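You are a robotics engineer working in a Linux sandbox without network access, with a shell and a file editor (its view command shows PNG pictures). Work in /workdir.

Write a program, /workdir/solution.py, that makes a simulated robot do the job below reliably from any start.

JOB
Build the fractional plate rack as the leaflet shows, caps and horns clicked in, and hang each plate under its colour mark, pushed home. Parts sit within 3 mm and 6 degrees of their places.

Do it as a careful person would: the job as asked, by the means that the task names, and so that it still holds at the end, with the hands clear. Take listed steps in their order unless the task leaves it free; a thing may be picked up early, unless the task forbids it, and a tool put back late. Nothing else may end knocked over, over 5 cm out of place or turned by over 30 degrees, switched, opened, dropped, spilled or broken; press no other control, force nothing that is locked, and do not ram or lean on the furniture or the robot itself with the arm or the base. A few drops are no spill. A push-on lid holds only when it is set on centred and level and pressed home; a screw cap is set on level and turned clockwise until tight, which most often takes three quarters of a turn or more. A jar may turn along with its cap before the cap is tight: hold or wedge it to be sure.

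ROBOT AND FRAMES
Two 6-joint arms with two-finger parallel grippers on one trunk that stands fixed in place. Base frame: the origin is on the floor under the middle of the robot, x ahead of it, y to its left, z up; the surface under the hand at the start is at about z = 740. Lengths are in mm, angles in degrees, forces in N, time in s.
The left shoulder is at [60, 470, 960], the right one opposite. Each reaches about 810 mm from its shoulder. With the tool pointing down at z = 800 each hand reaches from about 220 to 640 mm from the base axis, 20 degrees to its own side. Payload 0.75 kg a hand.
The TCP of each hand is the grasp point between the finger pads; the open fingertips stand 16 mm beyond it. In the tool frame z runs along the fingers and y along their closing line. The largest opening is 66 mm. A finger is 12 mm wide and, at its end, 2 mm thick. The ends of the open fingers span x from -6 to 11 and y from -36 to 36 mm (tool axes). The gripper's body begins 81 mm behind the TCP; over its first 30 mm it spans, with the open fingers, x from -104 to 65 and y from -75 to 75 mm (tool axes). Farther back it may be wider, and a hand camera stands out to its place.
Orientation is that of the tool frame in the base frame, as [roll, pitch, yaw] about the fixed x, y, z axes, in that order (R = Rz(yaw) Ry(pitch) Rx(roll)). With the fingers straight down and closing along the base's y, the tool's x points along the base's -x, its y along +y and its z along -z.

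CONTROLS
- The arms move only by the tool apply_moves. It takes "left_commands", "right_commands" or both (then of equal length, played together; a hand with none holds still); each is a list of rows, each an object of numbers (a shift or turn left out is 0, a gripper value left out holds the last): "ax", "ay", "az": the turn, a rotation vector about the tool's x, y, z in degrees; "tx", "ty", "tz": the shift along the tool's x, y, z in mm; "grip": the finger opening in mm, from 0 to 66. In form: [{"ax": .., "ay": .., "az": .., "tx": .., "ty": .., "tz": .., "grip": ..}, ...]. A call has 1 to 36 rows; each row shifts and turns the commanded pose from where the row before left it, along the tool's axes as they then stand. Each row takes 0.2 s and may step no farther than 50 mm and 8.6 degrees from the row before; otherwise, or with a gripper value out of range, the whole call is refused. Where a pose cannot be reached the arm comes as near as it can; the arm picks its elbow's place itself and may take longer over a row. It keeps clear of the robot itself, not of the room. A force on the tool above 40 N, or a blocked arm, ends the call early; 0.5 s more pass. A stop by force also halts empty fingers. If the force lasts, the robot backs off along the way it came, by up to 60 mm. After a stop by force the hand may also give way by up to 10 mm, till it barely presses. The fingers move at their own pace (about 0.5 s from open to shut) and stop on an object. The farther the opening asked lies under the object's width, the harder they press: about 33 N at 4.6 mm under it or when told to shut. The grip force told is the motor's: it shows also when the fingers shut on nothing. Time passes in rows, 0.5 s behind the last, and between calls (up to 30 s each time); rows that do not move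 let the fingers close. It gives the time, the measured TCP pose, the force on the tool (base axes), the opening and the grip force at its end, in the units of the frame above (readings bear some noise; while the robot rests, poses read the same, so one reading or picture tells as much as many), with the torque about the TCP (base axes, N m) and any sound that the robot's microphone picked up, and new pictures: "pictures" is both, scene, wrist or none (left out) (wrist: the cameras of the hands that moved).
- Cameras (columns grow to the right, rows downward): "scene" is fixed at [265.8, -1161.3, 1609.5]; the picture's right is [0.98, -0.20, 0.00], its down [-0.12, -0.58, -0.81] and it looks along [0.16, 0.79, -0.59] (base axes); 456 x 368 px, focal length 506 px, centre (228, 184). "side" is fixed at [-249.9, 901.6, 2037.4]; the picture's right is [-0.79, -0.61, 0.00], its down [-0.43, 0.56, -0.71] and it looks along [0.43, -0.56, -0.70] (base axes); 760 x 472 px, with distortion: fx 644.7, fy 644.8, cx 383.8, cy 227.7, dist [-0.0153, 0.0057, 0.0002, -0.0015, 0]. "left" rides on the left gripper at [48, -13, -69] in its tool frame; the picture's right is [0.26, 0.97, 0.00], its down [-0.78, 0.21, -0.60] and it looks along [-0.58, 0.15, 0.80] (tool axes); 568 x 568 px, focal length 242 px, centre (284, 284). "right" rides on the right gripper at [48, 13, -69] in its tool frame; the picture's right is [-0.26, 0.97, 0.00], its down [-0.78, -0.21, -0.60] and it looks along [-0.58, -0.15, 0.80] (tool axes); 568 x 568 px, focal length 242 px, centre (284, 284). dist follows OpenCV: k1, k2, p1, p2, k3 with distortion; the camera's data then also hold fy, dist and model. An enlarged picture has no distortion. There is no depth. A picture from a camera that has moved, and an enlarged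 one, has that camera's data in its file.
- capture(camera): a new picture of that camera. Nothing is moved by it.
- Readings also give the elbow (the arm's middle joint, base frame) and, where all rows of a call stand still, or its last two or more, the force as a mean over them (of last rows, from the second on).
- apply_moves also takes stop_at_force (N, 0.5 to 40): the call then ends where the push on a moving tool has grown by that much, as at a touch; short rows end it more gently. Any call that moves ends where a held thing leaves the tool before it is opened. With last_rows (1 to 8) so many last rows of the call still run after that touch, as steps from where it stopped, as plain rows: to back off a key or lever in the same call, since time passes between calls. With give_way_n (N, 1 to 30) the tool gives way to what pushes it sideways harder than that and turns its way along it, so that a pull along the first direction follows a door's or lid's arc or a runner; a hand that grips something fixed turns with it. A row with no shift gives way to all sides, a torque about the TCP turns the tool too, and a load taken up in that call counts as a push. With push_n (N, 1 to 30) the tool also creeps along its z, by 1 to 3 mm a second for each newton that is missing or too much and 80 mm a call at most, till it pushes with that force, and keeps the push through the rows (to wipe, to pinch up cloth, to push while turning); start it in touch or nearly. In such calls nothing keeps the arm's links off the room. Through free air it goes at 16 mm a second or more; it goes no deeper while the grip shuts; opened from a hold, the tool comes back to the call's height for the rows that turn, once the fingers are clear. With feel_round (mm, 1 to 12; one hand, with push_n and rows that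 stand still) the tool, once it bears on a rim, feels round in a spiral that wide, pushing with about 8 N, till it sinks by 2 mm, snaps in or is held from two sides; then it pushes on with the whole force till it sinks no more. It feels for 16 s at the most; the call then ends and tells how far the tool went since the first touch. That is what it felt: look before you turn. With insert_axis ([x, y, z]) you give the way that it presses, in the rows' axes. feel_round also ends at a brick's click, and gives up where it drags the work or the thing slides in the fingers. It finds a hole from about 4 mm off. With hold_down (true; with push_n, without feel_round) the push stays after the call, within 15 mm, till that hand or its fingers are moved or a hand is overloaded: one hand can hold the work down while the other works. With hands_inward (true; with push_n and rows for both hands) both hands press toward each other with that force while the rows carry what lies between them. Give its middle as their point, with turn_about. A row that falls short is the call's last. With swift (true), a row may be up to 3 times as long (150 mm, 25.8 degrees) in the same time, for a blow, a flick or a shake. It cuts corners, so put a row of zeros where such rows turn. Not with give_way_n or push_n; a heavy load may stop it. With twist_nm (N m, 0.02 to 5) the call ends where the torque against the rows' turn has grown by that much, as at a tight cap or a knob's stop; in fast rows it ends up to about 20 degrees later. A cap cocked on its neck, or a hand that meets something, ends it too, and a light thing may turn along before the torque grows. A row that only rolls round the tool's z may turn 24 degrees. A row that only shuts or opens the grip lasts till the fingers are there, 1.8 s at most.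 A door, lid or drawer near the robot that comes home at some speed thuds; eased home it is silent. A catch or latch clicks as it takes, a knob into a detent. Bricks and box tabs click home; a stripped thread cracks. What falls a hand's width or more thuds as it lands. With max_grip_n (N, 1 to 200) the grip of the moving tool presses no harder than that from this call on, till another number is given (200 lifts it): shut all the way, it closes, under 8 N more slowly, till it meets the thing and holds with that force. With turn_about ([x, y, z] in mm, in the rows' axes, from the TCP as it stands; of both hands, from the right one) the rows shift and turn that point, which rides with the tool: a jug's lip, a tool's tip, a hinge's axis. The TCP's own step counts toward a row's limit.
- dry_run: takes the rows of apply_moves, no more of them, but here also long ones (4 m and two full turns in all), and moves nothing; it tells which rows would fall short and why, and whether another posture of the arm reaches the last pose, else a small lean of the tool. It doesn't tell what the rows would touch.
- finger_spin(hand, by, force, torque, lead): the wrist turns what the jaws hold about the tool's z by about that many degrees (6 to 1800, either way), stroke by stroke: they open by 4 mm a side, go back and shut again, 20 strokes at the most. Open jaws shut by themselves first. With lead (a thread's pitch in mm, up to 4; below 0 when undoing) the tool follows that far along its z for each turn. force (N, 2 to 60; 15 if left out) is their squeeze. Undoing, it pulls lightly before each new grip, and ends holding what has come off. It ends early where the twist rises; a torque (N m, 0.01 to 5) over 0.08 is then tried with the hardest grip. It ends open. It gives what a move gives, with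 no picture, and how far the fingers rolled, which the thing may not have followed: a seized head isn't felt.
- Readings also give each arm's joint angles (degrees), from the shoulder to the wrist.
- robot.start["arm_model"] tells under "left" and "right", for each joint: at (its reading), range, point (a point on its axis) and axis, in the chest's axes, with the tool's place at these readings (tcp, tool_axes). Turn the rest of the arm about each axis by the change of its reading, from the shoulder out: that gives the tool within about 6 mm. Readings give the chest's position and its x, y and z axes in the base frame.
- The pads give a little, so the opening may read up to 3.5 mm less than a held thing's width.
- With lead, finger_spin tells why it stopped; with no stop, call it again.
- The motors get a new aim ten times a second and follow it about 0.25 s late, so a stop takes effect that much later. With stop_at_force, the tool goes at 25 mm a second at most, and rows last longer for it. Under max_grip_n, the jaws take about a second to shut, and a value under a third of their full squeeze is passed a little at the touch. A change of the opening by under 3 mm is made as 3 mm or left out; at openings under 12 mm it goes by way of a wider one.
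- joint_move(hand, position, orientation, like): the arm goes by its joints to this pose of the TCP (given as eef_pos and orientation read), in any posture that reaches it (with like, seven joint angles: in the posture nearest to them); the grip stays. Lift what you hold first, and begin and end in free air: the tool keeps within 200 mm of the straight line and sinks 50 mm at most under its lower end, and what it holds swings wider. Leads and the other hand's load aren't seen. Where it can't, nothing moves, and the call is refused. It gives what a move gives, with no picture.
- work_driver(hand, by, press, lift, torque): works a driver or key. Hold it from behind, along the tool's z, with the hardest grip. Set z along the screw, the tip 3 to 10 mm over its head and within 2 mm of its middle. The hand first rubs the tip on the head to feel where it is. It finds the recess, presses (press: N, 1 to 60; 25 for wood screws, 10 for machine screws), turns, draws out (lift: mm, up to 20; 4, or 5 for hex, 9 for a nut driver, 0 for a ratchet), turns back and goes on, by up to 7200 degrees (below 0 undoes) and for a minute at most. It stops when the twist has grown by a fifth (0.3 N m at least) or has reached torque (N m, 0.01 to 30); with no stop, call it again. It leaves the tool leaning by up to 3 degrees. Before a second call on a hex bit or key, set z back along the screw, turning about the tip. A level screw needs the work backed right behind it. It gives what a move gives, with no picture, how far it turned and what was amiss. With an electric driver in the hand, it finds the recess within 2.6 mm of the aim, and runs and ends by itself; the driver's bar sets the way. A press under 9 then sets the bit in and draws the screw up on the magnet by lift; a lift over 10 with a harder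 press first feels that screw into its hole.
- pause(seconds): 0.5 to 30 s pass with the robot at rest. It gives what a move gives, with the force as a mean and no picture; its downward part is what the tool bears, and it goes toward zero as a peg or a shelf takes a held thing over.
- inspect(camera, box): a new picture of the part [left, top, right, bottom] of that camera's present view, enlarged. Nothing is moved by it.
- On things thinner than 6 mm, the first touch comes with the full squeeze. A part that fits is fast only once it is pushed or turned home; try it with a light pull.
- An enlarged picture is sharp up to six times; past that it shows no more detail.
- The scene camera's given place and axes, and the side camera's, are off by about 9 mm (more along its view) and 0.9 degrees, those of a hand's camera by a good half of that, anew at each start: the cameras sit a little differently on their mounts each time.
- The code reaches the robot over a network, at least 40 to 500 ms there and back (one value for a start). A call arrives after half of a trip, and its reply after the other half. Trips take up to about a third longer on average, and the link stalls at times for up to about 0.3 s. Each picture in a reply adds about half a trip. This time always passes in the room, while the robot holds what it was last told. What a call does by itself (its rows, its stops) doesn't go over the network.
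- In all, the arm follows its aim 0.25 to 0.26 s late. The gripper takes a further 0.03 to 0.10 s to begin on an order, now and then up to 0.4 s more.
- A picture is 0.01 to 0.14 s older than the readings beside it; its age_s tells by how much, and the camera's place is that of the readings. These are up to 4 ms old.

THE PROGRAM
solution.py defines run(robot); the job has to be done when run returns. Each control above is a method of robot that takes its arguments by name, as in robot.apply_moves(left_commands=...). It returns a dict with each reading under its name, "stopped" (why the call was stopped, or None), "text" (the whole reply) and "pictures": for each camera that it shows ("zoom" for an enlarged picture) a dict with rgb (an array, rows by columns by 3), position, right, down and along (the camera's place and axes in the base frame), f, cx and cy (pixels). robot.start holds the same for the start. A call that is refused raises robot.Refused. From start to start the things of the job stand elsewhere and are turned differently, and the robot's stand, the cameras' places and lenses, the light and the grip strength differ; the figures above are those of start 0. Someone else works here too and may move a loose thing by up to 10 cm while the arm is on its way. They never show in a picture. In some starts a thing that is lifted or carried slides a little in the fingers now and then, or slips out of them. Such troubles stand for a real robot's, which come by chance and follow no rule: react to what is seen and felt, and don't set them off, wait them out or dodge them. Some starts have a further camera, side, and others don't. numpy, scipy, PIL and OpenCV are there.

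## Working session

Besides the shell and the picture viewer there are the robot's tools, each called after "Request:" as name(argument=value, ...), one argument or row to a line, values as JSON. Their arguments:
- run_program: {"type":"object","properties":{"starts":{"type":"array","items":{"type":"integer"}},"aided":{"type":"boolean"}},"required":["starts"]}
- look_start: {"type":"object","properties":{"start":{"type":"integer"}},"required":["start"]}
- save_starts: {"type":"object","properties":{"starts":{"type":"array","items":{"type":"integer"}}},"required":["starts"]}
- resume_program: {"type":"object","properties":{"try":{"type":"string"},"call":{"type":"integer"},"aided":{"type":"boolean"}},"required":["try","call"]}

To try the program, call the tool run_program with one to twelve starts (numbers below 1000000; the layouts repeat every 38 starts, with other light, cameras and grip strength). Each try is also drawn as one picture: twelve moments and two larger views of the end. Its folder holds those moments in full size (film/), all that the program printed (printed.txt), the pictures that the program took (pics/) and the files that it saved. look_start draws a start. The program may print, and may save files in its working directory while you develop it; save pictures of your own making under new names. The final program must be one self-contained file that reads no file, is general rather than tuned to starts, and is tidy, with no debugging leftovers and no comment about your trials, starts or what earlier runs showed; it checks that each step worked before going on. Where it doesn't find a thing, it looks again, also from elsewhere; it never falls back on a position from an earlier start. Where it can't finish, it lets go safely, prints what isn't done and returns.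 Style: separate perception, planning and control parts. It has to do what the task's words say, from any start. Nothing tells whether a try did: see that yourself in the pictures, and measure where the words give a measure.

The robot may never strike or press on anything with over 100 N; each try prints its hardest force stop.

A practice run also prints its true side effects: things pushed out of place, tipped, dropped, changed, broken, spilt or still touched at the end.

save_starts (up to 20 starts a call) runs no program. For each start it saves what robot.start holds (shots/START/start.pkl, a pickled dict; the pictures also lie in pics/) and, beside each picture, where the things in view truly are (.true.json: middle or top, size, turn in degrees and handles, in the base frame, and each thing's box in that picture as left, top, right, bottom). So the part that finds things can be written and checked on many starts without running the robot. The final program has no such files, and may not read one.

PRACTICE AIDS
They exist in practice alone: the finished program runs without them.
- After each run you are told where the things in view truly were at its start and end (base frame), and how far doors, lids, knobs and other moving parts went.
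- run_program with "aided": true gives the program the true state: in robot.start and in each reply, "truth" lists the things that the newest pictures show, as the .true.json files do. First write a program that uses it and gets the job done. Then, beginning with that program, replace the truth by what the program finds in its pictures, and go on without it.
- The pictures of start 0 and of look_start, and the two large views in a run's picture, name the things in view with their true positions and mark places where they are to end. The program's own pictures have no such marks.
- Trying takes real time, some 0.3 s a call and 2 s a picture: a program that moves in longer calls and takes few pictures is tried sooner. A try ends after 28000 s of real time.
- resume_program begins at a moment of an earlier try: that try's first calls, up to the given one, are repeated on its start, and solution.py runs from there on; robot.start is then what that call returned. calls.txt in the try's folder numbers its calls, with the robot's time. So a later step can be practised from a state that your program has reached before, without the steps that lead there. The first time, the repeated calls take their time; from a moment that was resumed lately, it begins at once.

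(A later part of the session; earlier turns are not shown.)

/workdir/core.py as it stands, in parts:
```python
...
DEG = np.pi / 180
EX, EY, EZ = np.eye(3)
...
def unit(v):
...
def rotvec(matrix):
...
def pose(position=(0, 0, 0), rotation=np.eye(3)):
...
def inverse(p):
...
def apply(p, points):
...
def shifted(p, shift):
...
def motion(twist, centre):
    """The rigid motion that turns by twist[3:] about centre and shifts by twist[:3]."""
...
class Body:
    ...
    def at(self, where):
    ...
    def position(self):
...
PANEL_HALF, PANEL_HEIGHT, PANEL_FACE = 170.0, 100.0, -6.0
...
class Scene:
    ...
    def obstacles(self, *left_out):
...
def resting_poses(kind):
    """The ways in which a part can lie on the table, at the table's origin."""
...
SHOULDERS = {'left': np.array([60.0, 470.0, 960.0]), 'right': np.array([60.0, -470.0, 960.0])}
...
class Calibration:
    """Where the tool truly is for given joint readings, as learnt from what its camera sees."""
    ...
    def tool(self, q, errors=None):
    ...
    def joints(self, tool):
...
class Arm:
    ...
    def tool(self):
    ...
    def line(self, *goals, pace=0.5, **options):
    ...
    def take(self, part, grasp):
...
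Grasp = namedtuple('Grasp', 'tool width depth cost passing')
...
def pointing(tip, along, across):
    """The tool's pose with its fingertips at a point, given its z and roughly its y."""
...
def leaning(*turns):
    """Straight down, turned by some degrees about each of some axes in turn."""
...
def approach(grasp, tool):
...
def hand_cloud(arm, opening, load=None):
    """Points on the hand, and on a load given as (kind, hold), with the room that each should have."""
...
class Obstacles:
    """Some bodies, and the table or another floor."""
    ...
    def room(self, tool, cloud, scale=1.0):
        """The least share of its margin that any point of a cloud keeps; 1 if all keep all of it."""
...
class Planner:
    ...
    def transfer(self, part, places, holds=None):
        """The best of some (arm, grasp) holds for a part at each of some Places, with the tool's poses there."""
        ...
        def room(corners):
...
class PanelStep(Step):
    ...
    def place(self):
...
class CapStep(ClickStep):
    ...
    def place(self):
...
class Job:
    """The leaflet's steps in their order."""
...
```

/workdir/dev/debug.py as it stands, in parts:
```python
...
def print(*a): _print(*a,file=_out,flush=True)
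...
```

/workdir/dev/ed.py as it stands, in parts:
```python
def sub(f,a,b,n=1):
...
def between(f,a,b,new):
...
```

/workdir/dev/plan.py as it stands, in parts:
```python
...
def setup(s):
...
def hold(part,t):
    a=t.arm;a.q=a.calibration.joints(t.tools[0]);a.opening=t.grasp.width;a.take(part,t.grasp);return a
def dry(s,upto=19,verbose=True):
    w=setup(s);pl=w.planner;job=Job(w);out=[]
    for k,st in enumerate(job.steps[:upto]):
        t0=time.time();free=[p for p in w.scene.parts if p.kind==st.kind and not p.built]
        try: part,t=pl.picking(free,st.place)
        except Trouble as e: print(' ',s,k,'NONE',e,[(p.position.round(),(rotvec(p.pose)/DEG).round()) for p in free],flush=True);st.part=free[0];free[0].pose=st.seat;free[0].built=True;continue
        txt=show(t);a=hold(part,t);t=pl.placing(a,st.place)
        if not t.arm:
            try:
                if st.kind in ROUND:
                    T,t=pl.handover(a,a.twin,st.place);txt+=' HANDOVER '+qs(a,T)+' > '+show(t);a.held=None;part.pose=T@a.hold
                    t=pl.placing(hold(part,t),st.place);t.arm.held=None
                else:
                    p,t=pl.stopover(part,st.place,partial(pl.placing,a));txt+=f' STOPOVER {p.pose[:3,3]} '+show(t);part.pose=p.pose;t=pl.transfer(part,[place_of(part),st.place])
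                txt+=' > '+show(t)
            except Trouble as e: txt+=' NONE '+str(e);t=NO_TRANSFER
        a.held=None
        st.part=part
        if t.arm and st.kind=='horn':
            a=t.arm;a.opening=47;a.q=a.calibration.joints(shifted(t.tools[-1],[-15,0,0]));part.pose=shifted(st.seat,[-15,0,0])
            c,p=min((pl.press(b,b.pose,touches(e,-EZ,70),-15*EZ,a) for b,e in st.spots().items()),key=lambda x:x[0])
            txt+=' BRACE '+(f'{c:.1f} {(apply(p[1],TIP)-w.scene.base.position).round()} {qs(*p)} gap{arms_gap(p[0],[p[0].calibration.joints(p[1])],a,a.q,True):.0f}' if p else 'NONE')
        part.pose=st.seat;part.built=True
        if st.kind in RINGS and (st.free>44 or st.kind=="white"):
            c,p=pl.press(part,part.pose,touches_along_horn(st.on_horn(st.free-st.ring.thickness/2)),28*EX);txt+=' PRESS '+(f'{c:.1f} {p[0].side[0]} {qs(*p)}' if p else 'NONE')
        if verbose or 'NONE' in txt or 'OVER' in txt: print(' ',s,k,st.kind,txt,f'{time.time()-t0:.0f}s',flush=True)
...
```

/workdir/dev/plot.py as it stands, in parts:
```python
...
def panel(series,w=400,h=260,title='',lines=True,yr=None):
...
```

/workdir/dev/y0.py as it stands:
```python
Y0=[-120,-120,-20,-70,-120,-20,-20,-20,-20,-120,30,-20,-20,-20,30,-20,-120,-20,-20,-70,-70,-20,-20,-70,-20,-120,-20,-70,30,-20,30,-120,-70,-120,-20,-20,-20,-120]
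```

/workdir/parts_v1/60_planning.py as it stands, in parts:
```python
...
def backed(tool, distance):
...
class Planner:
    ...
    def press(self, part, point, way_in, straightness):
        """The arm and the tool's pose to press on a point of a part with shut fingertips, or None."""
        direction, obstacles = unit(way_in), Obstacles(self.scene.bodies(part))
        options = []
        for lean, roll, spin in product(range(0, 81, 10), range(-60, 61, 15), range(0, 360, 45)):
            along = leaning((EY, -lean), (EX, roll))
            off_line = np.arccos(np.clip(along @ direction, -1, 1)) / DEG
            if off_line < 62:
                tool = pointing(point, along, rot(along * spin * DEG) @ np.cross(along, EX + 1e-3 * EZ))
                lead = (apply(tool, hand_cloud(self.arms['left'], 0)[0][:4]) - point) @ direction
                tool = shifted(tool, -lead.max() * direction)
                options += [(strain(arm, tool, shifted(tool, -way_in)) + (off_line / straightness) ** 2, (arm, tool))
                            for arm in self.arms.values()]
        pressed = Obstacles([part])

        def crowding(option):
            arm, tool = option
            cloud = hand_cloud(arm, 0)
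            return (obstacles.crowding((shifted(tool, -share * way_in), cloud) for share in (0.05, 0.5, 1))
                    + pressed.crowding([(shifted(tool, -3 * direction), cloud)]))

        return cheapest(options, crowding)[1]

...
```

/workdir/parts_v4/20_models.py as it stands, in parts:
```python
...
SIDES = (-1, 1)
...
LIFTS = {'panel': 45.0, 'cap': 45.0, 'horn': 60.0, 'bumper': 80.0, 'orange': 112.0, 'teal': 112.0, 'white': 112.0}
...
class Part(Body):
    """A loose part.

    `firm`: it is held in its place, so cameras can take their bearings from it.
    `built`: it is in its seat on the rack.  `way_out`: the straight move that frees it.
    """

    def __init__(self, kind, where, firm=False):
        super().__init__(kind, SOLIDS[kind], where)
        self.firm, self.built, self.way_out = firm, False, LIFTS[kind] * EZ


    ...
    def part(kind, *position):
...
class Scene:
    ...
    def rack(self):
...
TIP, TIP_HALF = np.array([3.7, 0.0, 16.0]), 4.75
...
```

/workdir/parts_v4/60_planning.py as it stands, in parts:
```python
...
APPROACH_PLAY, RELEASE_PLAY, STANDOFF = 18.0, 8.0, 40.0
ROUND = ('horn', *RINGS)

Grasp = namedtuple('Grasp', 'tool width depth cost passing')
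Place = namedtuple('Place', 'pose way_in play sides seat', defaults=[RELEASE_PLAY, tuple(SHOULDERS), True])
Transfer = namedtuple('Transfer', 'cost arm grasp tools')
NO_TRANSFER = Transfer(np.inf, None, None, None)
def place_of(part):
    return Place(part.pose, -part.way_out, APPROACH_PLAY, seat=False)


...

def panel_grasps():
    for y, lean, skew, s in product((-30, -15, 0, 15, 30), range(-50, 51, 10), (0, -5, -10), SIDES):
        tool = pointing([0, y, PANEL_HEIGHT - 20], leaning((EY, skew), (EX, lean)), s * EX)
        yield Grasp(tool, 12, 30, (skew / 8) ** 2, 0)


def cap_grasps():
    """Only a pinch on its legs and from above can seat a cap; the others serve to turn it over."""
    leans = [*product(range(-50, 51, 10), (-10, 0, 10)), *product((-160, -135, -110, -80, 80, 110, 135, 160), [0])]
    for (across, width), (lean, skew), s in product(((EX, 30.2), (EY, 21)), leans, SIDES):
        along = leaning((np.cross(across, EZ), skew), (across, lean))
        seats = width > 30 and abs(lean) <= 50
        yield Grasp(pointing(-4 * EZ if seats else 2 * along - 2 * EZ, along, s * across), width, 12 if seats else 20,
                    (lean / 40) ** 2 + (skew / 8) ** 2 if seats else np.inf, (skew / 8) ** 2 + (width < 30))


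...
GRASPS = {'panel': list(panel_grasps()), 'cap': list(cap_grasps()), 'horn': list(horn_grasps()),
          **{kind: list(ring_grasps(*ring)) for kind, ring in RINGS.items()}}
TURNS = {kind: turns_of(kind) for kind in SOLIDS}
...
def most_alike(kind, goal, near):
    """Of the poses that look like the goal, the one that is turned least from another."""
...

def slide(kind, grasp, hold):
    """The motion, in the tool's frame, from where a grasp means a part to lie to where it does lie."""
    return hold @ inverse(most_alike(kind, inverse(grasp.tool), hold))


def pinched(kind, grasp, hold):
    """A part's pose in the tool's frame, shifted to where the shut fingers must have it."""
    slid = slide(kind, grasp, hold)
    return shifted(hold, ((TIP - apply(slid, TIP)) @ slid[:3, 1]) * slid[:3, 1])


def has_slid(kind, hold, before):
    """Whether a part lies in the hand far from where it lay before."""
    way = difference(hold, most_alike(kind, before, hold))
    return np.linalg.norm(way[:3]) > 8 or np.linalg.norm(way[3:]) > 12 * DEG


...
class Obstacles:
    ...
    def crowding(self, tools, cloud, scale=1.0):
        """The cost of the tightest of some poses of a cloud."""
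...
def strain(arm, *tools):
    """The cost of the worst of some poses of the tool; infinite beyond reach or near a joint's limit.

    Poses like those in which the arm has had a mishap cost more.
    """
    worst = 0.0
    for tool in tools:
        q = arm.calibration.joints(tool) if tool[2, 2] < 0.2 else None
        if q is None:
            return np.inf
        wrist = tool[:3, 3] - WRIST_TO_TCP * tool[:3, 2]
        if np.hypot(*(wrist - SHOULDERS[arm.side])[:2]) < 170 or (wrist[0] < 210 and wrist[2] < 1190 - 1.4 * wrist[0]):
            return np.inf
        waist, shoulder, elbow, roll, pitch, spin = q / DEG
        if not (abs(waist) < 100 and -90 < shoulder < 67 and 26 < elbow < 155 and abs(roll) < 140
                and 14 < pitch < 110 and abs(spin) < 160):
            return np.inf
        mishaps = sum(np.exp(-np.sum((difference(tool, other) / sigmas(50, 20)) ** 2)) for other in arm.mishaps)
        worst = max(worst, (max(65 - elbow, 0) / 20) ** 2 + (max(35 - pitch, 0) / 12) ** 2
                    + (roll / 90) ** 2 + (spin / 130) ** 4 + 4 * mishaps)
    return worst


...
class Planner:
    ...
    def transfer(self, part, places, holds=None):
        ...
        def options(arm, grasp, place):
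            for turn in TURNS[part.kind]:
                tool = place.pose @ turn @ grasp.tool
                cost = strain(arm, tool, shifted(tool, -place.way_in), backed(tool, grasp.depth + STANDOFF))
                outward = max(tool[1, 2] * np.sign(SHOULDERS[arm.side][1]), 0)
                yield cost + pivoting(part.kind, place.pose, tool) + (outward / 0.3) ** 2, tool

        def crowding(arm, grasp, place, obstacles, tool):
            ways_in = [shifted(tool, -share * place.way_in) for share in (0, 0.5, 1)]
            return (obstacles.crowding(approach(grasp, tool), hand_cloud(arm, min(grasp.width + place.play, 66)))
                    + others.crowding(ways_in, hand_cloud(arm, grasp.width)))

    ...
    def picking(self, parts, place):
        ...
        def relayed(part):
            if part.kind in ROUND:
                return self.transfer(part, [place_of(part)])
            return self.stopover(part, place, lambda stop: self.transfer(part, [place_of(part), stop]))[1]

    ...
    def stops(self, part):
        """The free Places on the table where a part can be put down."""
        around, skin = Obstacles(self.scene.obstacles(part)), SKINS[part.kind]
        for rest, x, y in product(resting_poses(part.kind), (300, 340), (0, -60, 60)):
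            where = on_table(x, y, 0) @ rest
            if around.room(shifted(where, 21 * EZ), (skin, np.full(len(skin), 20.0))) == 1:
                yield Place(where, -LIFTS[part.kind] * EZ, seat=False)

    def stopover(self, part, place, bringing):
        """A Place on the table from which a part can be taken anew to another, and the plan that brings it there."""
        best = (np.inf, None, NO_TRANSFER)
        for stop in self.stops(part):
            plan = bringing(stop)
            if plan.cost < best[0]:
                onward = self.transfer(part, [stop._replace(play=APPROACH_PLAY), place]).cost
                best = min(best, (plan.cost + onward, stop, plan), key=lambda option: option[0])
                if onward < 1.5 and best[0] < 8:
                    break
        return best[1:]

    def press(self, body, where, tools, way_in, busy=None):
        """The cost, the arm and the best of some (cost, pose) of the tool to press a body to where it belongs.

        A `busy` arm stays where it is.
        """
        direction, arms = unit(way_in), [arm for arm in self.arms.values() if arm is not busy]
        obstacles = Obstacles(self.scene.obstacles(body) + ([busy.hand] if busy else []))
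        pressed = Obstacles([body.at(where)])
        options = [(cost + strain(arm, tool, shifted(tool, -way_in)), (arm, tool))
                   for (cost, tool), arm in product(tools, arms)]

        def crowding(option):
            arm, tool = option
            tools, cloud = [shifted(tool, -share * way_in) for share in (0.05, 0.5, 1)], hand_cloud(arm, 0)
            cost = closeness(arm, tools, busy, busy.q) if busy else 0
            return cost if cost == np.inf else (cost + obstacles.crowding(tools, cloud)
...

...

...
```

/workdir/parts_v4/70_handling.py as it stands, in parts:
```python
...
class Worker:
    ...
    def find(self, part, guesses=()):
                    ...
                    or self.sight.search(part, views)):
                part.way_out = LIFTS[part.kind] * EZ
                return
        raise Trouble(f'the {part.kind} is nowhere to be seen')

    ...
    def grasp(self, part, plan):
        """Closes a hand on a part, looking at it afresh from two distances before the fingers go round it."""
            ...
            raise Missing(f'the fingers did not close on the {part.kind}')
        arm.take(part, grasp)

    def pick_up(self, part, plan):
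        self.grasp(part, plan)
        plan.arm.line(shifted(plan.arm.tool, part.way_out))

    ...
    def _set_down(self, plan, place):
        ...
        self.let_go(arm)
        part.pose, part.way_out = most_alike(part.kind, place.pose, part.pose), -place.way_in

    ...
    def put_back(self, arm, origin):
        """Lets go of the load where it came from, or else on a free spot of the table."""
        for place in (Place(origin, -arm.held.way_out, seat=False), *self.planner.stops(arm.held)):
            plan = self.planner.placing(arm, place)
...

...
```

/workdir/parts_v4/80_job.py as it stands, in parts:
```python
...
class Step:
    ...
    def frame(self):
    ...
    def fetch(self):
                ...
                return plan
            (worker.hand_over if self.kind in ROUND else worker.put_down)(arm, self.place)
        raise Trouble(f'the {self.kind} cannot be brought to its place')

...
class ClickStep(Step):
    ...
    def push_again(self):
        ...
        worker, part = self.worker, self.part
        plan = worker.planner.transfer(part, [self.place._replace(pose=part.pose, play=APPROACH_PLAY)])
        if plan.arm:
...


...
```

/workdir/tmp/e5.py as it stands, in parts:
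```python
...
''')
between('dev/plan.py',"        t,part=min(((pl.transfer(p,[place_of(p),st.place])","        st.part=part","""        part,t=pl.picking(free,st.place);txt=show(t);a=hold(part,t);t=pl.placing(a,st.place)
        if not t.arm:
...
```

```bash
cd /workdir && cat > tmp/e.py <<'EOF'
from ed import *
sub('parts/20_models.py','''    `built`: it is in its seat on the rack.  `way_out`: the straight move that frees it.
''','''    `built`: it is in its seat on the rack.
''')
sub('parts/20_models.py','self.firm, self.built, self.way_out = firm, False, LIFTS[kind] * EZ','self.firm, self.built = firm, False')
sub('parts/60_planning.py','''    return Place(part.pose, -part.way_out, APPROACH_PLAY, seat=False)
''','''    """Where a part is picked up.  The panel and the caps may lie far off, so they are drawn inward as they rise."""
    inward = unit(min((shoulder - part.position for shoulder in SHOULDERS.values()), key=np.linalg.norm))
    slant = inward * {'panel': [0, 0.7, 0], 'cap': [0.5, 0.5, 0]}.get(part.kind, 0)
    return Place(part.pose, -LIFTS[part.kind] * (EZ + slant), APPROACH_PLAY, seat=False)
''')
sub('parts/60_planning.py','[stop._replace(play=APPROACH_PLAY), place]','[place_of(part.at(stop.pose)), place]')
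sub('parts/70_handling.py','''                part.way_out = LIFTS[part.kind] * EZ
''','')
sub('parts/70_handling.py','plan.arm.line(shifted(plan.arm.tool, part.way_out))','plan.arm.line(shifted(plan.arm.tool, -place_of(part).way_in))')
sub('parts/70_handling.py','part.pose, part.way_out = most_alike(part.kind, place.pose, part.pose), -place.way_in','part.pose = most_alike(part.kind, place.pose, part.pose)')
sub('parts/70_handling.py','Place(origin, -arm.held.way_out, seat=False)','Place(origin, -LIFTS[arm.held.kind] * EZ, seat=False)')
between('parts/60_planning.py','def slide(kind, grasp, hold):','def has_slid','''def pinched(kind, grasp, hold):
    """A part's pose in the tool's frame, turned and shifted to where the shut fingers must have it."""
    slid = hold @ inverse(most_alike(kind, inverse(grasp.tool), hold))
    across = slid[:3, :3] @ grasp.tool[:3, :3].T @ grasp.tool[:3, 1].round()
    askew = np.cross(across, EY)
    turn = askew - np.clip(askew, -PINCH_PLAY, PINCH_PLAY)
    return motion(np.r_[0, 0, 0, turn], TIP) @ shifted(hold, ((TIP - apply(slid, TIP)) @ across) * across)


''')
sub('parts/60_planning.py','''ROUND = (''','''PINCH_PLAY = np.array([6.0, 0.0, 2.0]) * DEG
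ROUND = (''')
sub('parts/60_planning.py','(0, -5, -10), SIDES):','(0, -5, -10, -15, -20), SIDES):')
sub('parts/70_handling.py','''        arm.take(part, grasp)
''','''        part.pose = arm.tool @ pinched(part.kind, grasp, inverse(arm.tool) @ part.pose)
        arm.take(part, grasp)
''')
EOF
./py tmp/e.py && ./py dev/build.py dev 19 >/dev/null && ./py tmp/r1.py | grep -v '^     ' && ./py dev/reach.py 10 1 9 10 33 6 34 14
```

```text
10 [599.  26. 740.] [-0.  0. -0.] leaflet [683. -62. 740.] [-0.  0. -7.]
   9.1 left gcost 0.4 tip [ 0. 30. 80.] z [ 0.09 -0.64 -0.76]
14 [596.  30. 746.] [-0. -1. -0.] leaflet [645. 104. 740.] [-0.  0.  6.]
   6.9 left gcost 0.4 tip [ 0. 30. 80.] z [ 0.09 -0.5  -0.86]
9 [ 641. -118.  740.] [-0.  0.  3.] leaflet [ 706. -122.  741.] [ 0. -0.  3.]
   10.0 right gcost 1.6 tip [  0. -15.  80.] z [ 0.17  0.49 -0.85]
1 [ 643. -133.  740.] [-0. -0.  2.] leaflet [717.  -7. 741.] [-0.  0. -2.]
   8.9 right gcost 1.6 tip [  0. -15.  80.] z [ 0.17  0.49 -0.85]
33 [ 646. -119.  740.] [ 0. -1. -6.] leaflet [ 708. -127.  740.] [-0.  0. -1.]
   4.8 right gcost 0.4 tip [  0. -15.  80.] z [ 0.09  0.5  -0.86]
0 [ 597. -120.  746.] [-0. -1. -0.] leaflet [ 711. -107.  741.] [-0. -0.  2.]
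   1.8 right gcost 0.4 tip [ 0.  0. 80.] z [ 0.09  0.5  -0.86]
2 [595. -19. 746.] [-0. -0.  0.] leaflet [ 677. -156.  740.] [ 0.  0. 10.]
   8.9 right gcost 0.4 tip [  0. -15.  80.] z [ 0.09  0.64 -0.76]
1 panel [ 643. -133.  740.] [-0. -0.  2.] 8.9r12 4.4r12 9.3r12 10.6r12 12.2r12 9.2r12 10.1r12 9.7r12 8.2r12 9.2r12 0.3s
9 panel [ 641. -118.  740.] [-0.  0.  3.] 10.0r12 6.8r12 NONE 11.5r12 11.5r12 11.3r12 NONE 11.9r12 9.0r12 9.8r12 0.4s
10 panel [599.  26. 740.] [-0.  0. -0.] 9.1l12 5.7l12 NONE 9.0l12 9.5l12 NONE 6.8l12 7.8l12 9.0l12 10.9l12 0.4s
33 panel [ 646. -119.  740.] [ 0. -1. -6.] 4.8r12 3.8r12 4.7r12 6.1r12 3.5r12 3.2r12 6.9r12 8.3r12 6.3r12 5.4r12 0.3s
33 cap [ 274. -289.  751.] [  0.   0. 173.] 0.5r30 0.1r30 0.3r30 0.3r30 0.6r30 0.4r30 0.6r30 0.3r30 0.4r30 0.2r30 0.1s
6 cap [ 686. -204.  751.] [  -0.   -0. -134.] 7.0r21 15.9r21 6.2r21 6.4r21 6.9r21 15.0r21 14.9r21 6.7r21 7.2r21 15.2r21 10.8s
34 panel [573. -19. 745.] [  0. -42.   0.] 5.1r12 4.9r12 5.9r12 5.7r12 4.8r12 5.7r12 5.1r12 6.7r12 6.3r12 4.3r12 0.3s
34 cap [ 706. -288.  751.] [  0.   0. 134.] 2.1r30 2.7r30 2.1r30 1.7r30 1.6r30 2.0r30 1.6r30 1.4r30 14.0r30 NONE 2.6s
34 cap [ 622. -506.  751.] [ 0.  0. 37.] 0.4r30 0.3r30 0.2r30 0.5r30 0.2r30 0.4r30 0.2r30 0.3r30 0.4r30 0.4r30 0.1s
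14 cap [ 656. -176.  751.] [ 0.  0. 11.] 5.8r21 7.6r21 5.4r21 5.7r21 3.8r21 6.1r21 7.5r21 7.6r21 2.4r21 7.2r21 0.3s
14 cap [ 706. -386.  751.] [  0.   0. 134.] 1.5r30 1.5r30 2.0r30 1.3r30 1.5r30 1.5r30 2.1r30 1.3r30 1.5r30 1.3r30 0.1s
```

```bash
cd /workdir && cat > tmp/r2.py <<'EOF'
from plan import *
w=setup(9);pl=w.planner;part=w.scene.panel;a=w.arms['right'];place=place_of(part)
rest=Obstacles(w.scene.obstacles(part));own=Obstacles([part])
for depth in (20,15):
 for skew in (-5,-10,-15,-20):
  row=[]
  for lean in (0,10,20,30,40,50):
    best=None
    for s in SIDES:
        g=Grasp(pointing([0,-15,100-depth],leaning((EY,skew),(EX,lean)),s*EX),12,30,0,0);T=part.pose@g.tool
        q=a.calibration.joints(T);c=hand_cloud(a,30)
        r=(round(float(min(own.room(X,c) for X in approach(g,T))),1),round(float(min(rest.room(X,c) for X in approach(g,T))),1),None if q is None else (q[1:3]/DEG).round().astype(int).tolist())
        if best is None or r[:2]>best[:2]: best=r
    row.append(best)
  print(depth,skew,*row)
EOF
./py tmp/r2.py
```

```text
20 -5 (1.0, 1.0, None) (1.0, 1.0, None) (1.0, 1.0, None) (1.0, 1.0, None) (0.5, 1.0, [74, 16]) (0.4, 1.0, [69, 30])
20 -10 (1.0, 1.0, None) (1.0, 1.0, None) (1.0, 1.0, None) (1.0, 1.0, [66, 29]) (0.9, 1.0, [62, 39]) (-0.2, 1.0, [62, 45])
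20 -15 (1.0, 1.0, None) (1.0, 1.0, None) (1.0, 1.0, [63, 32]) (0.9, 1.0, [59, 44]) (0.7, 1.0, [57, 50]) (-0.3, 1.0, [58, 55])
20 -20 (0.8, 1.0, None) (0.8, 1.0, [62, 32]) (0.7, 1.0, [57, 45]) (0.6, 1.0, [54, 53]) (0.4, 1.0, [53, 59]) (-0.8, 1.0, [54, 62])
15 -5 (1.0, 1.0, None) (1.0, 1.0, None) (1.0, 1.0, None) (1.0, 1.0, None) (1.0, 1.0, [74, 15]) (0.4, 1.0, [69, 30])
15 -10 (1.0, 1.0, None) (1.0, 1.0, None) (1.0, 1.0, None) (1.0, 1.0, [65, 28]) (1.0, 1.0, [62, 39]) (0.3, 1.0, [62, 45])
15 -15 (1.0, 1.0, None) (1.0, 1.0, None) (1.0, 1.0, [63, 32]) (1.0, 1.0, [58, 43]) (0.9, 1.0, [57, 50]) (0.4, 1.0, [57, 55])
15 -20 (1.0, 1.0, None) (1.0, 1.0, [62, 32]) (1.0, 1.0, [57, 45]) (0.7, 1.0, [54, 53]) (0.7, 1.0, [53, 59]) (0.3, 1.0, [54, 62])
```

```bash
cd /workdir && cat > tmp/r3.py <<'EOF'
from plan import *
rng=np.random.default_rng(1)
w=setup(9);pl=w.planner;part=w.scene.panel;st=Job(w).steps[0]
for k in range(40):
    for a in w.arms.values():
        a.calibration=Calibration(a.side);e=a.calibration.errors;e.mean=rng.normal(size=24)*np.sqrt(np.diag(e.covariance))
    t=pl.transfer(part,[place_of(part),st.place])
    if not t.arm:
        a=w.arms['right'];m=a.calibration.errors.mean;print(k,m[:6]/DEG,m[6:9],m[9:12]/DEG,pl.transfer(part,[place_of(part)]).cost,pl.transfer(part,[st.place]).cost)
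        for skew in (-15,-20):
            T=part.pose@pointing([0,-15,80],leaning((EY,skew),(EX,30)),EX);q=a.calibration.joints(T);print('  ',None if q is None else q/DEG)
EOF
./py tmp/r3.py
```

```text
2 [ 1.83 -1.83 -2.96  1.85  7.64 -3.  ] [-8.75  4.12 -5.89] [-0.3  -0.21  0.32] 1.8947860213603844 0.0978063461416104
   [ 20.24  62.16  42.78  24.83  49.58 106.79]
   [ 21.11  57.3   53.33  25.03  39.24 105.35]
3 [-0.71 -0.15 -0.09  0.33 -0.09  0.52] [-11.7    5.81  -4.02] [-0.7   0.38  0.79] 2.879308085134998 0.23407936219112707
   [ 22.26  59.85  40.52  26.13  55.91 103.03]
   [ 23.14  55.17  50.77  26.31  45.67 101.72]
5 [ 0.05 -1.63  0.03 -0.16  2.7  -2.74] [ -4.38   2.33 -17.2 ] [ 1.86 -0.42 -0.44] 2.267690118474854 0.1990312404605032
   [ 23.37  60.98  42.06  24.06  53.71 107.66]
   [ 24.24  56.48  51.91  23.79  43.63 106.9 ]
6 [-0.76 -0.97 -0.44 -0.34 -4.2  -0.11] [-11.67   9.74  -0.57] [-0.39 -0.55 -0.23] 2.1119879321822856 0.13086346884334166
   [ 22.61  62.85  38.79  27.49  62.18 102.58]
   [ 23.44  57.75  49.82  27.91  51.65 100.85]
10 [-1.44  1.33 -1.07  2.01  1.76  0.78] [-9.15 -4.28 11.71] [-0.77 -0.5  -0.1 ] 2.2895542868602883 0.1329950100941056
   [ 24.57  61.03  39.83  24.93  54.91 102.62]
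   [ 25.48  56.04  50.69  25.22  44.4  101.12]
14 [-0.88 -1.65 -2.03 -1.66 -1.65 -1.89] [-24.84 -13.99  -3.73] [ 0.17 -0.35 -0.53] 4.964189983348997 0.2565995843076188
   None
   [ 26.39  64.47  38.9   23.91  53.27 110.07]
19 [ 0.11  0.45  0.87 -5.48  2.35 -0.12] [-10.15   0.53   5.55] [0.3  0.42 0.55] 2.911700826249511 0.23515135569557133
   [ 22.    61.44  37.99  31.37  53.78 103.61]
   [ 22.86  56.59  48.61  31.59  43.34 102.21]
32 [ 1.76 -0.65 -1.65 -1.08  8.38  0.71] [-8.5  -1.77 -6.96] [-0.24  0.06 -1.54] 2.403971783906029 0.1836759825384517
   [ 22.84  60.98  40.69  26.68  49.16 104.38]
   [ 23.73  56.05  51.39  26.63  38.73 103.2 ]
33 [ 0.31  0.57 -1.19  1.03  0.65 -5.31] [-15.41   3.34  -6.68] [ 0.6   1.28 -0.35] 2.598578113947854 0.19383492804928149
   [ 22.33  61.23  35.36  23.07  59.62 110.04]
   [ 23.19  55.44  47.78  23.04  48.38 108.57]
37 [ 0.14  0.05  1.66 -2.23 -0.96 -0.5 ] [-0.53 -4.77 -3.92] [ 0.65 -0.34  0.59] 2.644255507023316 0.2615090005696017
   [ 23.    58.57  43.62  27.78  54.22 103.68]
   [ 23.92  54.55  52.6   27.68  44.51 102.94]
```

```bash
cd /workdir && cat > tmp/e.py <<'EOF'
from ed import *
between('parts/60_planning.py','def pinched(kind, grasp, hold):','def has_slid','''def pinched(kind, grasp, hold):
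    """A part's pose in the tool's frame, shifted to where the shut fingers must have it."""
    slid = hold @ inverse(most_alike(kind, inverse(grasp.tool), hold))
    return shifted(hold, ((TIP - apply(slid, TIP)) @ slid[:3, 1]) * slid[:3, 1])


''')
sub('parts/60_planning.py','''PINCH_PLAY = np.array([6.0, 0.0, 2.0]) * DEG
''','')
between('parts/60_planning.py',"Grasp = namedtuple","Transfer = namedtuple",'''# `tool`: in the part's frame.  `cost` counts where the part is to be seated, `passing` where it is only passed on.
# `shut`: the grasp that this one becomes if the closing fingers swing the part round.
Grasp = namedtuple('Grasp', 'tool width depth cost passing shut', defaults=[None])
Place = namedtuple('Place', 'pose way_in taking sides seat', defaults=[False, tuple(SHOULDERS), True])
''')
sub('parts/60_planning.py','(EZ + slant), APPROACH_PLAY, seat=False)','(EZ + slant), taking=True, seat=False)')
between('parts/60_planning.py','def panel_grasps():','def cap_grasps','''def panel_grasps():
    """The panel is put in by a pinch on its top; one that has fallen over is picked up by a hole and its end."""
    for y, lean, skew, s in product((-30, -15, 0, 15, 30), range(-50, 51, 10), range(0, -21, -5), SIDES):
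        tool, shut = (pointing([0, y, PANEL_HEIGHT - 20], leaning((EY, each), (EX, lean)), s * EX)
                      for each in (skew, max(skew, -5)))
        yield Grasp(tool, 12, 30, (skew / 8) ** 2, (skew / 8) ** 2, Grasp(shut, 12, 30, 0, 0))


''')
sub('parts/60_planning.py','''                tool = place.pose @ turn @ grasp.tool
''','''                tool = place.pose @ turn @ (grasp.shut if grasp.shut and not place.taking else grasp).tool
''')
sub('parts/60_planning.py','''            return (obstacles.crowding(approach(grasp, tool), hand_cloud(arm, min(grasp.width + place.play, 66)))
''','''            opening = min(grasp.width + (APPROACH_PLAY if place.taking else RELEASE_PLAY), 66)
            return (obstacles.crowding(approach(grasp, tool), hand_cloud(arm, opening))
''')
sub('parts/70_handling.py','''        part.pose = arm.tool @ pinched(part.kind, grasp, inverse(arm.tool) @ part.pose)
        arm.take(part, grasp)
''','''        shut = grasp.shut or grasp
        part.pose = arm.tool @ inverse(shut.tool) @ grasp.tool @ inverse(arm.tool) @ part.pose
        arm.take(part, shut)
''')
sub('parts/80_job.py','pose=part.pose, play=APPROACH_PLAY','pose=part.pose, taking=True')
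sub('dev/plan.py','a.take(part,t.grasp)','part.pose=t.tools[0]@inverse((t.grasp.shut or t.grasp).tool)@t.grasp.tool@inverse(t.tools[0])@part.pose;a.take(part,t.grasp.shut or t.grasp)')
EOF
./py tmp/e.py && ./py dev/build.py dev 19 >/dev/null && ./py tmp/r1.py | grep -v '^     ' && ./py dev/reach.py 16 1 9 10
```

```text
10 [599.  26. 740.] [-0.  0. -0.] leaflet [683. -62. 740.] [-0.  0. -7.]
   6.1 left gcost 3.5 tip [ 0. 15. 80.] z [ 0.26 -0.48 -0.84]
14 [596.  30. 746.] [-0. -1. -0.] leaflet [645. 104. 740.] [-0.  0.  6.]
   4.9 left gcost 1.6 tip [ 0. 15. 80.] z [ 0.17 -0.49 -0.85]
9 [ 641. -118.  740.] [-0.  0.  3.] leaflet [ 706. -122.  741.] [ 0. -0.  3.]
   5.9 right gcost 3.5 tip [ 0.  0. 80.] z [ 0.26  0.48 -0.84]
1 [ 643. -133.  740.] [-0. -0.  2.] leaflet [717.  -7. 741.] [-0.  0. -2.]
   5.0 right gcost 1.6 tip [  0. -15.  80.] z [ 0.17  0.49 -0.85]
33 [ 646. -119.  740.] [ 0. -1. -6.] leaflet [ 708. -127.  740.] [-0.  0. -1.]
   4.0 right gcost 1.6 tip [  0. -15.  80.] z [ 0.17  0.49 -0.85]
0 [ 597. -120.  746.] [-0. -1. -0.] leaflet [ 711. -107.  741.] [-0. -0.  2.]
   1.8 right gcost 0.4 tip [ 0.  0. 80.] z [ 0.09  0.5  -0.86]
2 [595. -19. 746.] [-0. -0.  0.] leaflet [ 677. -156.  740.] [ 0.  0. 10.]
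   6.1 right gcost 1.6 tip [  0. -15.  80.] z [ 0.17  0.49 -0.85]
1 panel [ 643. -133.  740.] [-0. -0.  2.] 5.0r12 3.6r12 5.4r12 5.5r12 6.6r12 5.4r12 5.9r12 5.8r12 4.9r12 5.3r12 3.6r12 5.9r12 5.7r12 5.7r12 5.5r12 11.1r12 0.3s
9 panel [ 641. -118.  740.] [-0.  0.  3.] 5.9r12 6.6r12 5.2r12 5.9r12 4.4r12 7.4r12 5.0r12 6.3r12 4.8r12 4.6r12 6.1r12 4.7r12 5.4r12 5.1r12 5.9r12 6.4r12 0.3s
10 panel [599.  26. 740.] [-0.  0. -0.] 6.1l12 6.1l12 6.1l12 7.9l12 6.2l12 7.5l12 6.4l12 4.5l12 6.9l12 5.0l12 4.3l12 6.5l12 5.0l12 6.5l12 6.4l12 6.7l12 0.3s
```

```bash
cd /workdir && sed -i 's|yield Grasp(tool, 12, 30, (skew / 8) \*\* 2, (skew / 8) \*\* 2, Grasp(shut, 12, 30, 0, 0))|cost = (-skew / 7.5) ** 2.5\n        yield Grasp(tool, 12, 30, cost, cost, Grasp(shut, 12, 30, 0, 0))|' parts/60_planning.py && ./py dev/build.py dev 19 >/dev/null && cat > tmp/r3.py <<'EOF'
from plan import *
rng=np.random.default_rng(1)
for s,x in ((34,700),(6,680),(14,650)):
  w=setup(s);pl=w.planner;job=Job(w);st=job.steps[2];w.scene.panel.pose=job.steps[0].seat
  part=[p for p in w.scene.parts if p.kind=='cap' and abs(p.position[0]-x)<15][0];L=w.scene.bystanders[0]
  print(s,part.position,'in leaflet frame',apply(inverse(L.pose),part.position),'yaw',(rotvec(part.pose)/DEG)[2])
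  a=w.arms['right'];place=place_of(part);rest=Obstacles(w.scene.obstacles(part));res=[]
  for g in GRASPS['cap']:
    for turn in TURNS['cap']:
        T=part.pose@turn@g.tool;sc=strain(a,T,shifted(T,-place.way_in),backed(T,g.depth+STANDOFF))
        if sc<np.inf:
            c=hand_cloud(a,g.width+18);res.append((round(min(rest.room(X,c) for X in approach(g,T)),1),round(sc,1),g.width,T[:3,2].round(1).tolist(),(a.calibration.joints(T)[1:3]/DEG).round().tolist()))
  for r in sorted(res,key=lambda r:-r[0])[:16:2]: print('   ',*r)
  for k in range(12):
    for a in w.arms.values():
        a.calibration=Calibration(a.side);e=a.calibration.errors;e.mean=rng.normal(size=24)*np.sqrt(np.diag(e.covariance))
    print(round(pl.transfer(part,[place_of(part)]).cost,1),end=' ')
  print()
EOF
./py tmp/r3.py
```

```text
34 [ 706. -288.  751.] in leaflet frame [ -11.65 -275.34   10.61] yaw 134.0
    1.0 1.2 30.2 [0.4, 0.3, -0.9] [65.0, 44.0]
    0.6 3.4 30.2 [0.4, 0.1, -0.9] [66.0, 40.0]
    0.3 2.0 30.2 [0.4, 0.3, -0.9] [64.0, 47.0]
    0.2 0.3 30.2 [0.5, 0.2, -0.9] [60.0, 55.0]
    0.1 0.9 30.2 [0.4, 0.6, -0.6] [65.0, 55.0]
    0.0 0.4 30.2 [0.5, 0.4, -0.8] [60.0, 58.0]
    -0.4 1.8 30.2 [0.5, 0.2, -0.9] [59.0, 57.0]
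    -0.5 1.2 30.2 [0.6, 0.5, -0.6] [59.0, 66.0]
0.4 1.4 inf 13.4 1.3 13.1 inf 0.9 inf 0.5 13.2 1.4 
6 [ 686. -204.  751.] in leaflet frame [  27.33 -267.43   10.78] yaw -134.0
    0.6 1.6 21 [0.3, 0.4, -0.9] [67.0, 40.0]
    0.3 0.6 21 [0.5, 0.2, -0.9] [62.0, 50.0]
    -0.0 2.6 21 [0.3, 0.4, -0.9] [65.0, 44.0]
    -0.1 1.3 21 [0.3, 0.6, -0.8] [67.0, 44.0]
    -0.3 2.5 21 [0.5, 0.2, -0.9] [61.0, 53.0]
    -0.5 0.9 21 [0.4, 0.7, -0.6] [64.0, 56.0]
    -1.2 0.5 21 [0.4, 0.5, -0.8] [61.0, 56.0]
    -1.4 3.9 21 [0.6, 0.3, -0.8] [58.0, 65.0]
6.8 7.0 inf 14.9 6.1 6.3 5.5 15.2 5.7 14.5 5.8 5.8 
14 [ 656. -176.  751.] in leaflet frame [ -19.37 -279.97   10.61] yaw 11.000000000000002
    0.7 2.1 21 [0.5, -0.1, -0.9] [63.0, 49.0]
    0.7 1.8 21 [0.3, 0.2, -0.9] [66.0, 38.0]
    0.5 1.1 21 [0.5, -0.1, -0.9] [65.0, 45.0]
    0.5 2.1 21 [0.5, 0.1, -0.9] [59.0, 56.0]
    0.4 0.4 21 [0.5, 0.1, -0.9] [60.0, 53.0]
    -0.2 0.2 21 [0.5, 0.3, -0.9] [58.0, 58.0]
    -0.3 1.0 21 [0.7, -0.0, -0.8] [59.0, 62.0]
    -0.3 0.4 21 [0.7, -0.0, -0.8] [60.0, 60.0]
6.0 5.0 5.3 5.2 4.6 6.4 2.8 2.6 6.8 6.8 6.7 4.0 
```

```bash
cd /workdir && cat > tmp/r3.py <<'EOF'
from plan import *
for s,x in ((34,700),(6,680)):
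  w=setup(s);pl=w.planner;job=Job(w);st=job.steps[2];w.scene.panel.pose=job.steps[0].seat
  part=[p for p in w.scene.parts if p.kind=='cap' and abs(p.position[0]-x)<15][0]
  a=w.arms['right'];place=place_of(part);res=[];print(s)
  for g in GRASPS['cap']:
        T=part.pose@g.tool;sc=strain(a,T,shifted(T,-place.way_in),backed(T,g.depth+STANDOFF))
        if sc<np.inf:
            c=hand_cloud(a,g.width+18);worst=(1,)
            for b in w.scene.obstacles(part):
                for X in approach(g,T):
                    P=apply(X,c[0]);sh=np.min([-so.depth(apply(inverse(b.pose),P)) for so in b.solids],axis=0)/c[1];k=sh.argmin()
                    worst=min(worst,(round(sh[k],1),b.kind,c[0][k].round().tolist()))
                    sh=(P[:,2]-740)/c[1];k=sh.argmin();worst=min(worst,(round(sh[k],1),'table',c[0][k].round().tolist()))
            res.append((*worst,round(sc,1),g.width,T[:3,2].round(1).tolist(),T[:3,0].round(1).tolist()))
  for r in sorted(res,key=lambda r:-r[0])[:22]: print('   ',*r)
EOF
./py tmp/r3.py
```

```text
34
    1 1.2 30.2 [0.4, 0.3, -0.9] [-0.6, -0.6, -0.5]
    0.6 table [-1.0, -25.0, 16.0] 3.4 30.2 [0.4, 0.1, -0.9] [0.7, 0.7, 0.3]
    0.3 horn [-113.0, 19.0, -102.0] 2.0 30.2 [0.4, 0.3, -0.9] [0.6, 0.6, 0.5]
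    0.2 table [8.0, 25.0, 16.0] 0.3 30.2 [0.5, 0.2, -0.9] [-0.6, -0.6, -0.5]
    0.1 table [8.0, -25.0, 16.0] 0.9 30.2 [0.4, 0.6, -0.6] [-0.5, -0.4, -0.8]
    0.0 horn [67.0, 29.0, -80.0] 0.4 30.2 [0.5, 0.4, -0.8] [-0.6, -0.5, -0.6]
    -0.4 horn [-106.0, -24.0, -88.0] 1.8 30.2 [0.5, 0.2, -0.9] [0.6, 0.6, 0.5]
    -0.5 horn [67.0, 29.0, -80.0] 1.2 30.2 [0.6, 0.5, -0.6] [-0.5, -0.4, -0.8]
    -0.7 horn [67.0, 25.0, -80.0] 2.0 30.2 [0.6, 0.3, -0.8] [-0.6, -0.5, -0.6]
    -1.6 horn [67.0, 29.0, -80.0] 4.1 30.2 [0.7, 0.4, -0.6] [-0.5, -0.4, -0.8]
    -1.9 horn [-119.0, 24.0, -116.0] 2.9 30.2 [0.6, 0.3, -0.8] [0.6, 0.5, 0.6]
    -2.2 horn [-63.0, -24.0, -100.0] 3.7 30.2 [0.7, 0.4, -0.6] [0.5, 0.4, 0.8]
    -2.2 horn [-119.0, 10.0, -116.0] 0.9 30.2 [0.5, 0.4, -0.8] [0.6, 0.5, 0.6]
    -2.3 horn [-119.0, -14.0, -116.0] 1.6 30.2 [0.3, 0.6, -0.8] [0.6, 0.5, 0.6]
    -2.4 horn [-100.0, -14.0, -126.0] 1.0 30.2 [0.4, 0.6, -0.6] [0.5, 0.4, 0.8]
    -2.7 horn [-100.0, 10.0, -126.0] 1.1 30.2 [0.6, 0.5, -0.6] [0.5, 0.4, 0.8]
6
    0.6 horn [60.0, 23.0, -71.0] 1.6 21 [0.3, 0.4, -0.9] [-0.6, -0.6, -0.5]
    0.3 horn [69.0, 10.0, -77.0] 0.6 21 [0.5, 0.2, -0.9] [-0.6, -0.6, -0.5]
    -0.0 horn [-106.0, 24.0, -88.0] 2.6 21 [0.3, 0.4, -0.9] [0.6, 0.6, 0.5]
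    -0.1 horn [66.0, 29.0, -80.0] 1.3 21 [0.3, 0.6, -0.8] [-0.5, -0.6, -0.6]
    -0.3 horn [-106.0, -24.0, -88.0] 2.5 21 [0.5, 0.2, -0.9] [0.6, 0.6, 0.5]
    -0.5 horn [66.0, 29.0, -80.0] 0.9 21 [0.4, 0.7, -0.6] [-0.4, -0.5, -0.8]
    -1.2 horn [67.0, 25.0, -80.0] 0.5 21 [0.4, 0.5, -0.8] [-0.5, -0.6, -0.6]
    -1.4 horn [-77.0, -24.0, -96.0] 3.9 21 [0.6, 0.3, -0.8] [0.5, 0.6, 0.6]
    -1.7 horn [70.0, 14.0, -80.0] 2.4 21 [0.6, 0.3, -0.8] [-0.5, -0.6, -0.6]
    -1.8 horn [66.0, 29.0, -80.0] 1.8 21 [0.5, 0.6, -0.6] [-0.4, -0.5, -0.8]
    -2.2 horn [-96.0, -14.0, -127.0] 1.0 21 [0.4, 0.7, -0.6] [0.4, 0.5, 0.8]
    -2.3 horn [-96.0, 24.0, -127.0] 1.7 21 [0.5, 0.6, -0.6] [0.4, 0.5, 0.8]
    -2.6 horn [-118.0, 19.0, -113.0] 1.3 21 [0.4, 0.5, -0.8] [0.5, 0.6, 0.6]
    -2.8 horn [-118.0, -5.0, -113.0] 1.7 21 [0.3, 0.6, -0.8] [0.5, 0.6, 0.6]
```

```bash
cd /workdir && cat > tmp/e.py <<'EOF'
from ed import *
sub('parts/60_planning.py','''    leans = [*product(range(-50, 51, 10), (-10, 0, 10)), *product((-160, -135, -110, -80, 80, 110, 135, 160), [0])]
''','''    leans = [*product(range(-50, 51, 5), range(-10, 11, 5)), *product((-160, -135, -110, -80, 80, 110, 135, 160), [0])]
''')
sub('parts/60_planning.py','-90 < shoulder < 67 and 26 < elbow < 155','-90 < shoulder < 68.5 and 24 < elbow < 155')
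sub('parts/60_planning.py','''        worst = max(worst, (max(65 - elbow, 0) / 20) ** 2 + (max(35 - pitch, 0) / 12) ** 2
                    + (roll / 90) ** 2 + (spin / 130) ** 4 + 4 * mishaps)
''','''        nearness = np.maximum([(shoulder - 64) / 3, (65 - elbow) / 20, (35 - pitch) / 12], 0)
        worst = max(worst, nearness @ nearness + (roll / 90) ** 2 + (spin / 130) ** 4 + 4 * mishaps)
''')
sub('parts/60_planning.py','''            if part.kind in ROUND:
                return self.transfer(part, [place_of(part)])
            return self.stopover''','''            plan = self.transfer(part, [place_of(part)])
            if part.kind != 'cap' or not plan.arm:
                return plan
            return self.stopover''')
between('parts/60_planning.py','''        best = (np.inf, None, NO_TRANSFER)
        for stop in self.stops(part):''','    def press(self','''        options = []
        for stop in self.stops(part):
            plan = bringing(stop)
            onward = self.transfer(part, [place_of(part.at(stop.pose)), place]) if plan.arm else NO_TRANSFER
            options += [(plan.cost + onward.cost, stop, plan)] if onward.arm else []
            if len(options) == 6:
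                break
        return min(options, key=lambda option: option[0], default=(np.inf, None, NO_TRANSFER))[1:]

''')
sub('parts/60_planning.py','for rest, x, y in product(resting_poses(part.kind), (300, 340), (0, -60, 60)):','for x, y, rest in product((340, 300), (-60, 0, 60), resting_poses(part.kind)):')
sub('parts/80_job.py',"(worker.hand_over if self.kind in ROUND else worker.put_down)","(worker.put_down if self.kind == 'cap' else worker.hand_over)")
sub('dev/plan.py',"if st.kind in ROUND:","if st.kind!='cap':")
EOF
./py tmp/e.py && ./py dev/build.py dev 19 >/dev/null && ./py dev/reach.py 12 6 34 14
```

```text
6 cap [ 686. -204.  751.] [  -0.   -0. -134.] 5.9r21 3.5r21 7.3r21 12.6r21 12.3r21 7.3r21 12.3r21 13.0r21 4.6r21 12.1r21 3.0r21 12.4r21 7.7s
34 panel [573. -19. 745.] [  0. -42.   0.] 5.1r12 5.9l12 5.8r12 4.7r12 8.5r12 4.6r12 4.2r12 5.6r12 4.0r12 6.3r12 3.8r12 6.9l12 0.3s
34 cap [ 706. -288.  751.] [  0.   0. 134.] 1.9r30 1.5r30 1.6r30 1.8r30 1.6r30 2.0r30 1.8r30 2.2r30 2.1r30 1.6r30 1.6r30 2.1r30 0.2s
34 cap [ 622. -506.  751.] [ 0.  0. 37.] 0.2r30 0.5r30 0.4r30 0.2r30 0.3r30 0.2r30 0.2r30 0.2r30 0.3r30 0.2r30 0.2r30 0.1r30 0.2s
14 cap [ 656. -176.  751.] [ 0.  0. 11.] 2.5r21 2.7r21 4.2r21 1.8r21 2.0r21 2.5r21 2.5r21 2.5r21 2.2r21 2.7r21 2.9r21 2.1r21 4.8s
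14 cap [ 706. -386.  751.] [  0.   0. 134.] 1.5r30 1.6r30 2.0r30 1.6r30 1.7r30 1.4r30 1.6r30 2.0r30 1.4r30 1.7r30 1.5r30 1.3r30 0.2s
```

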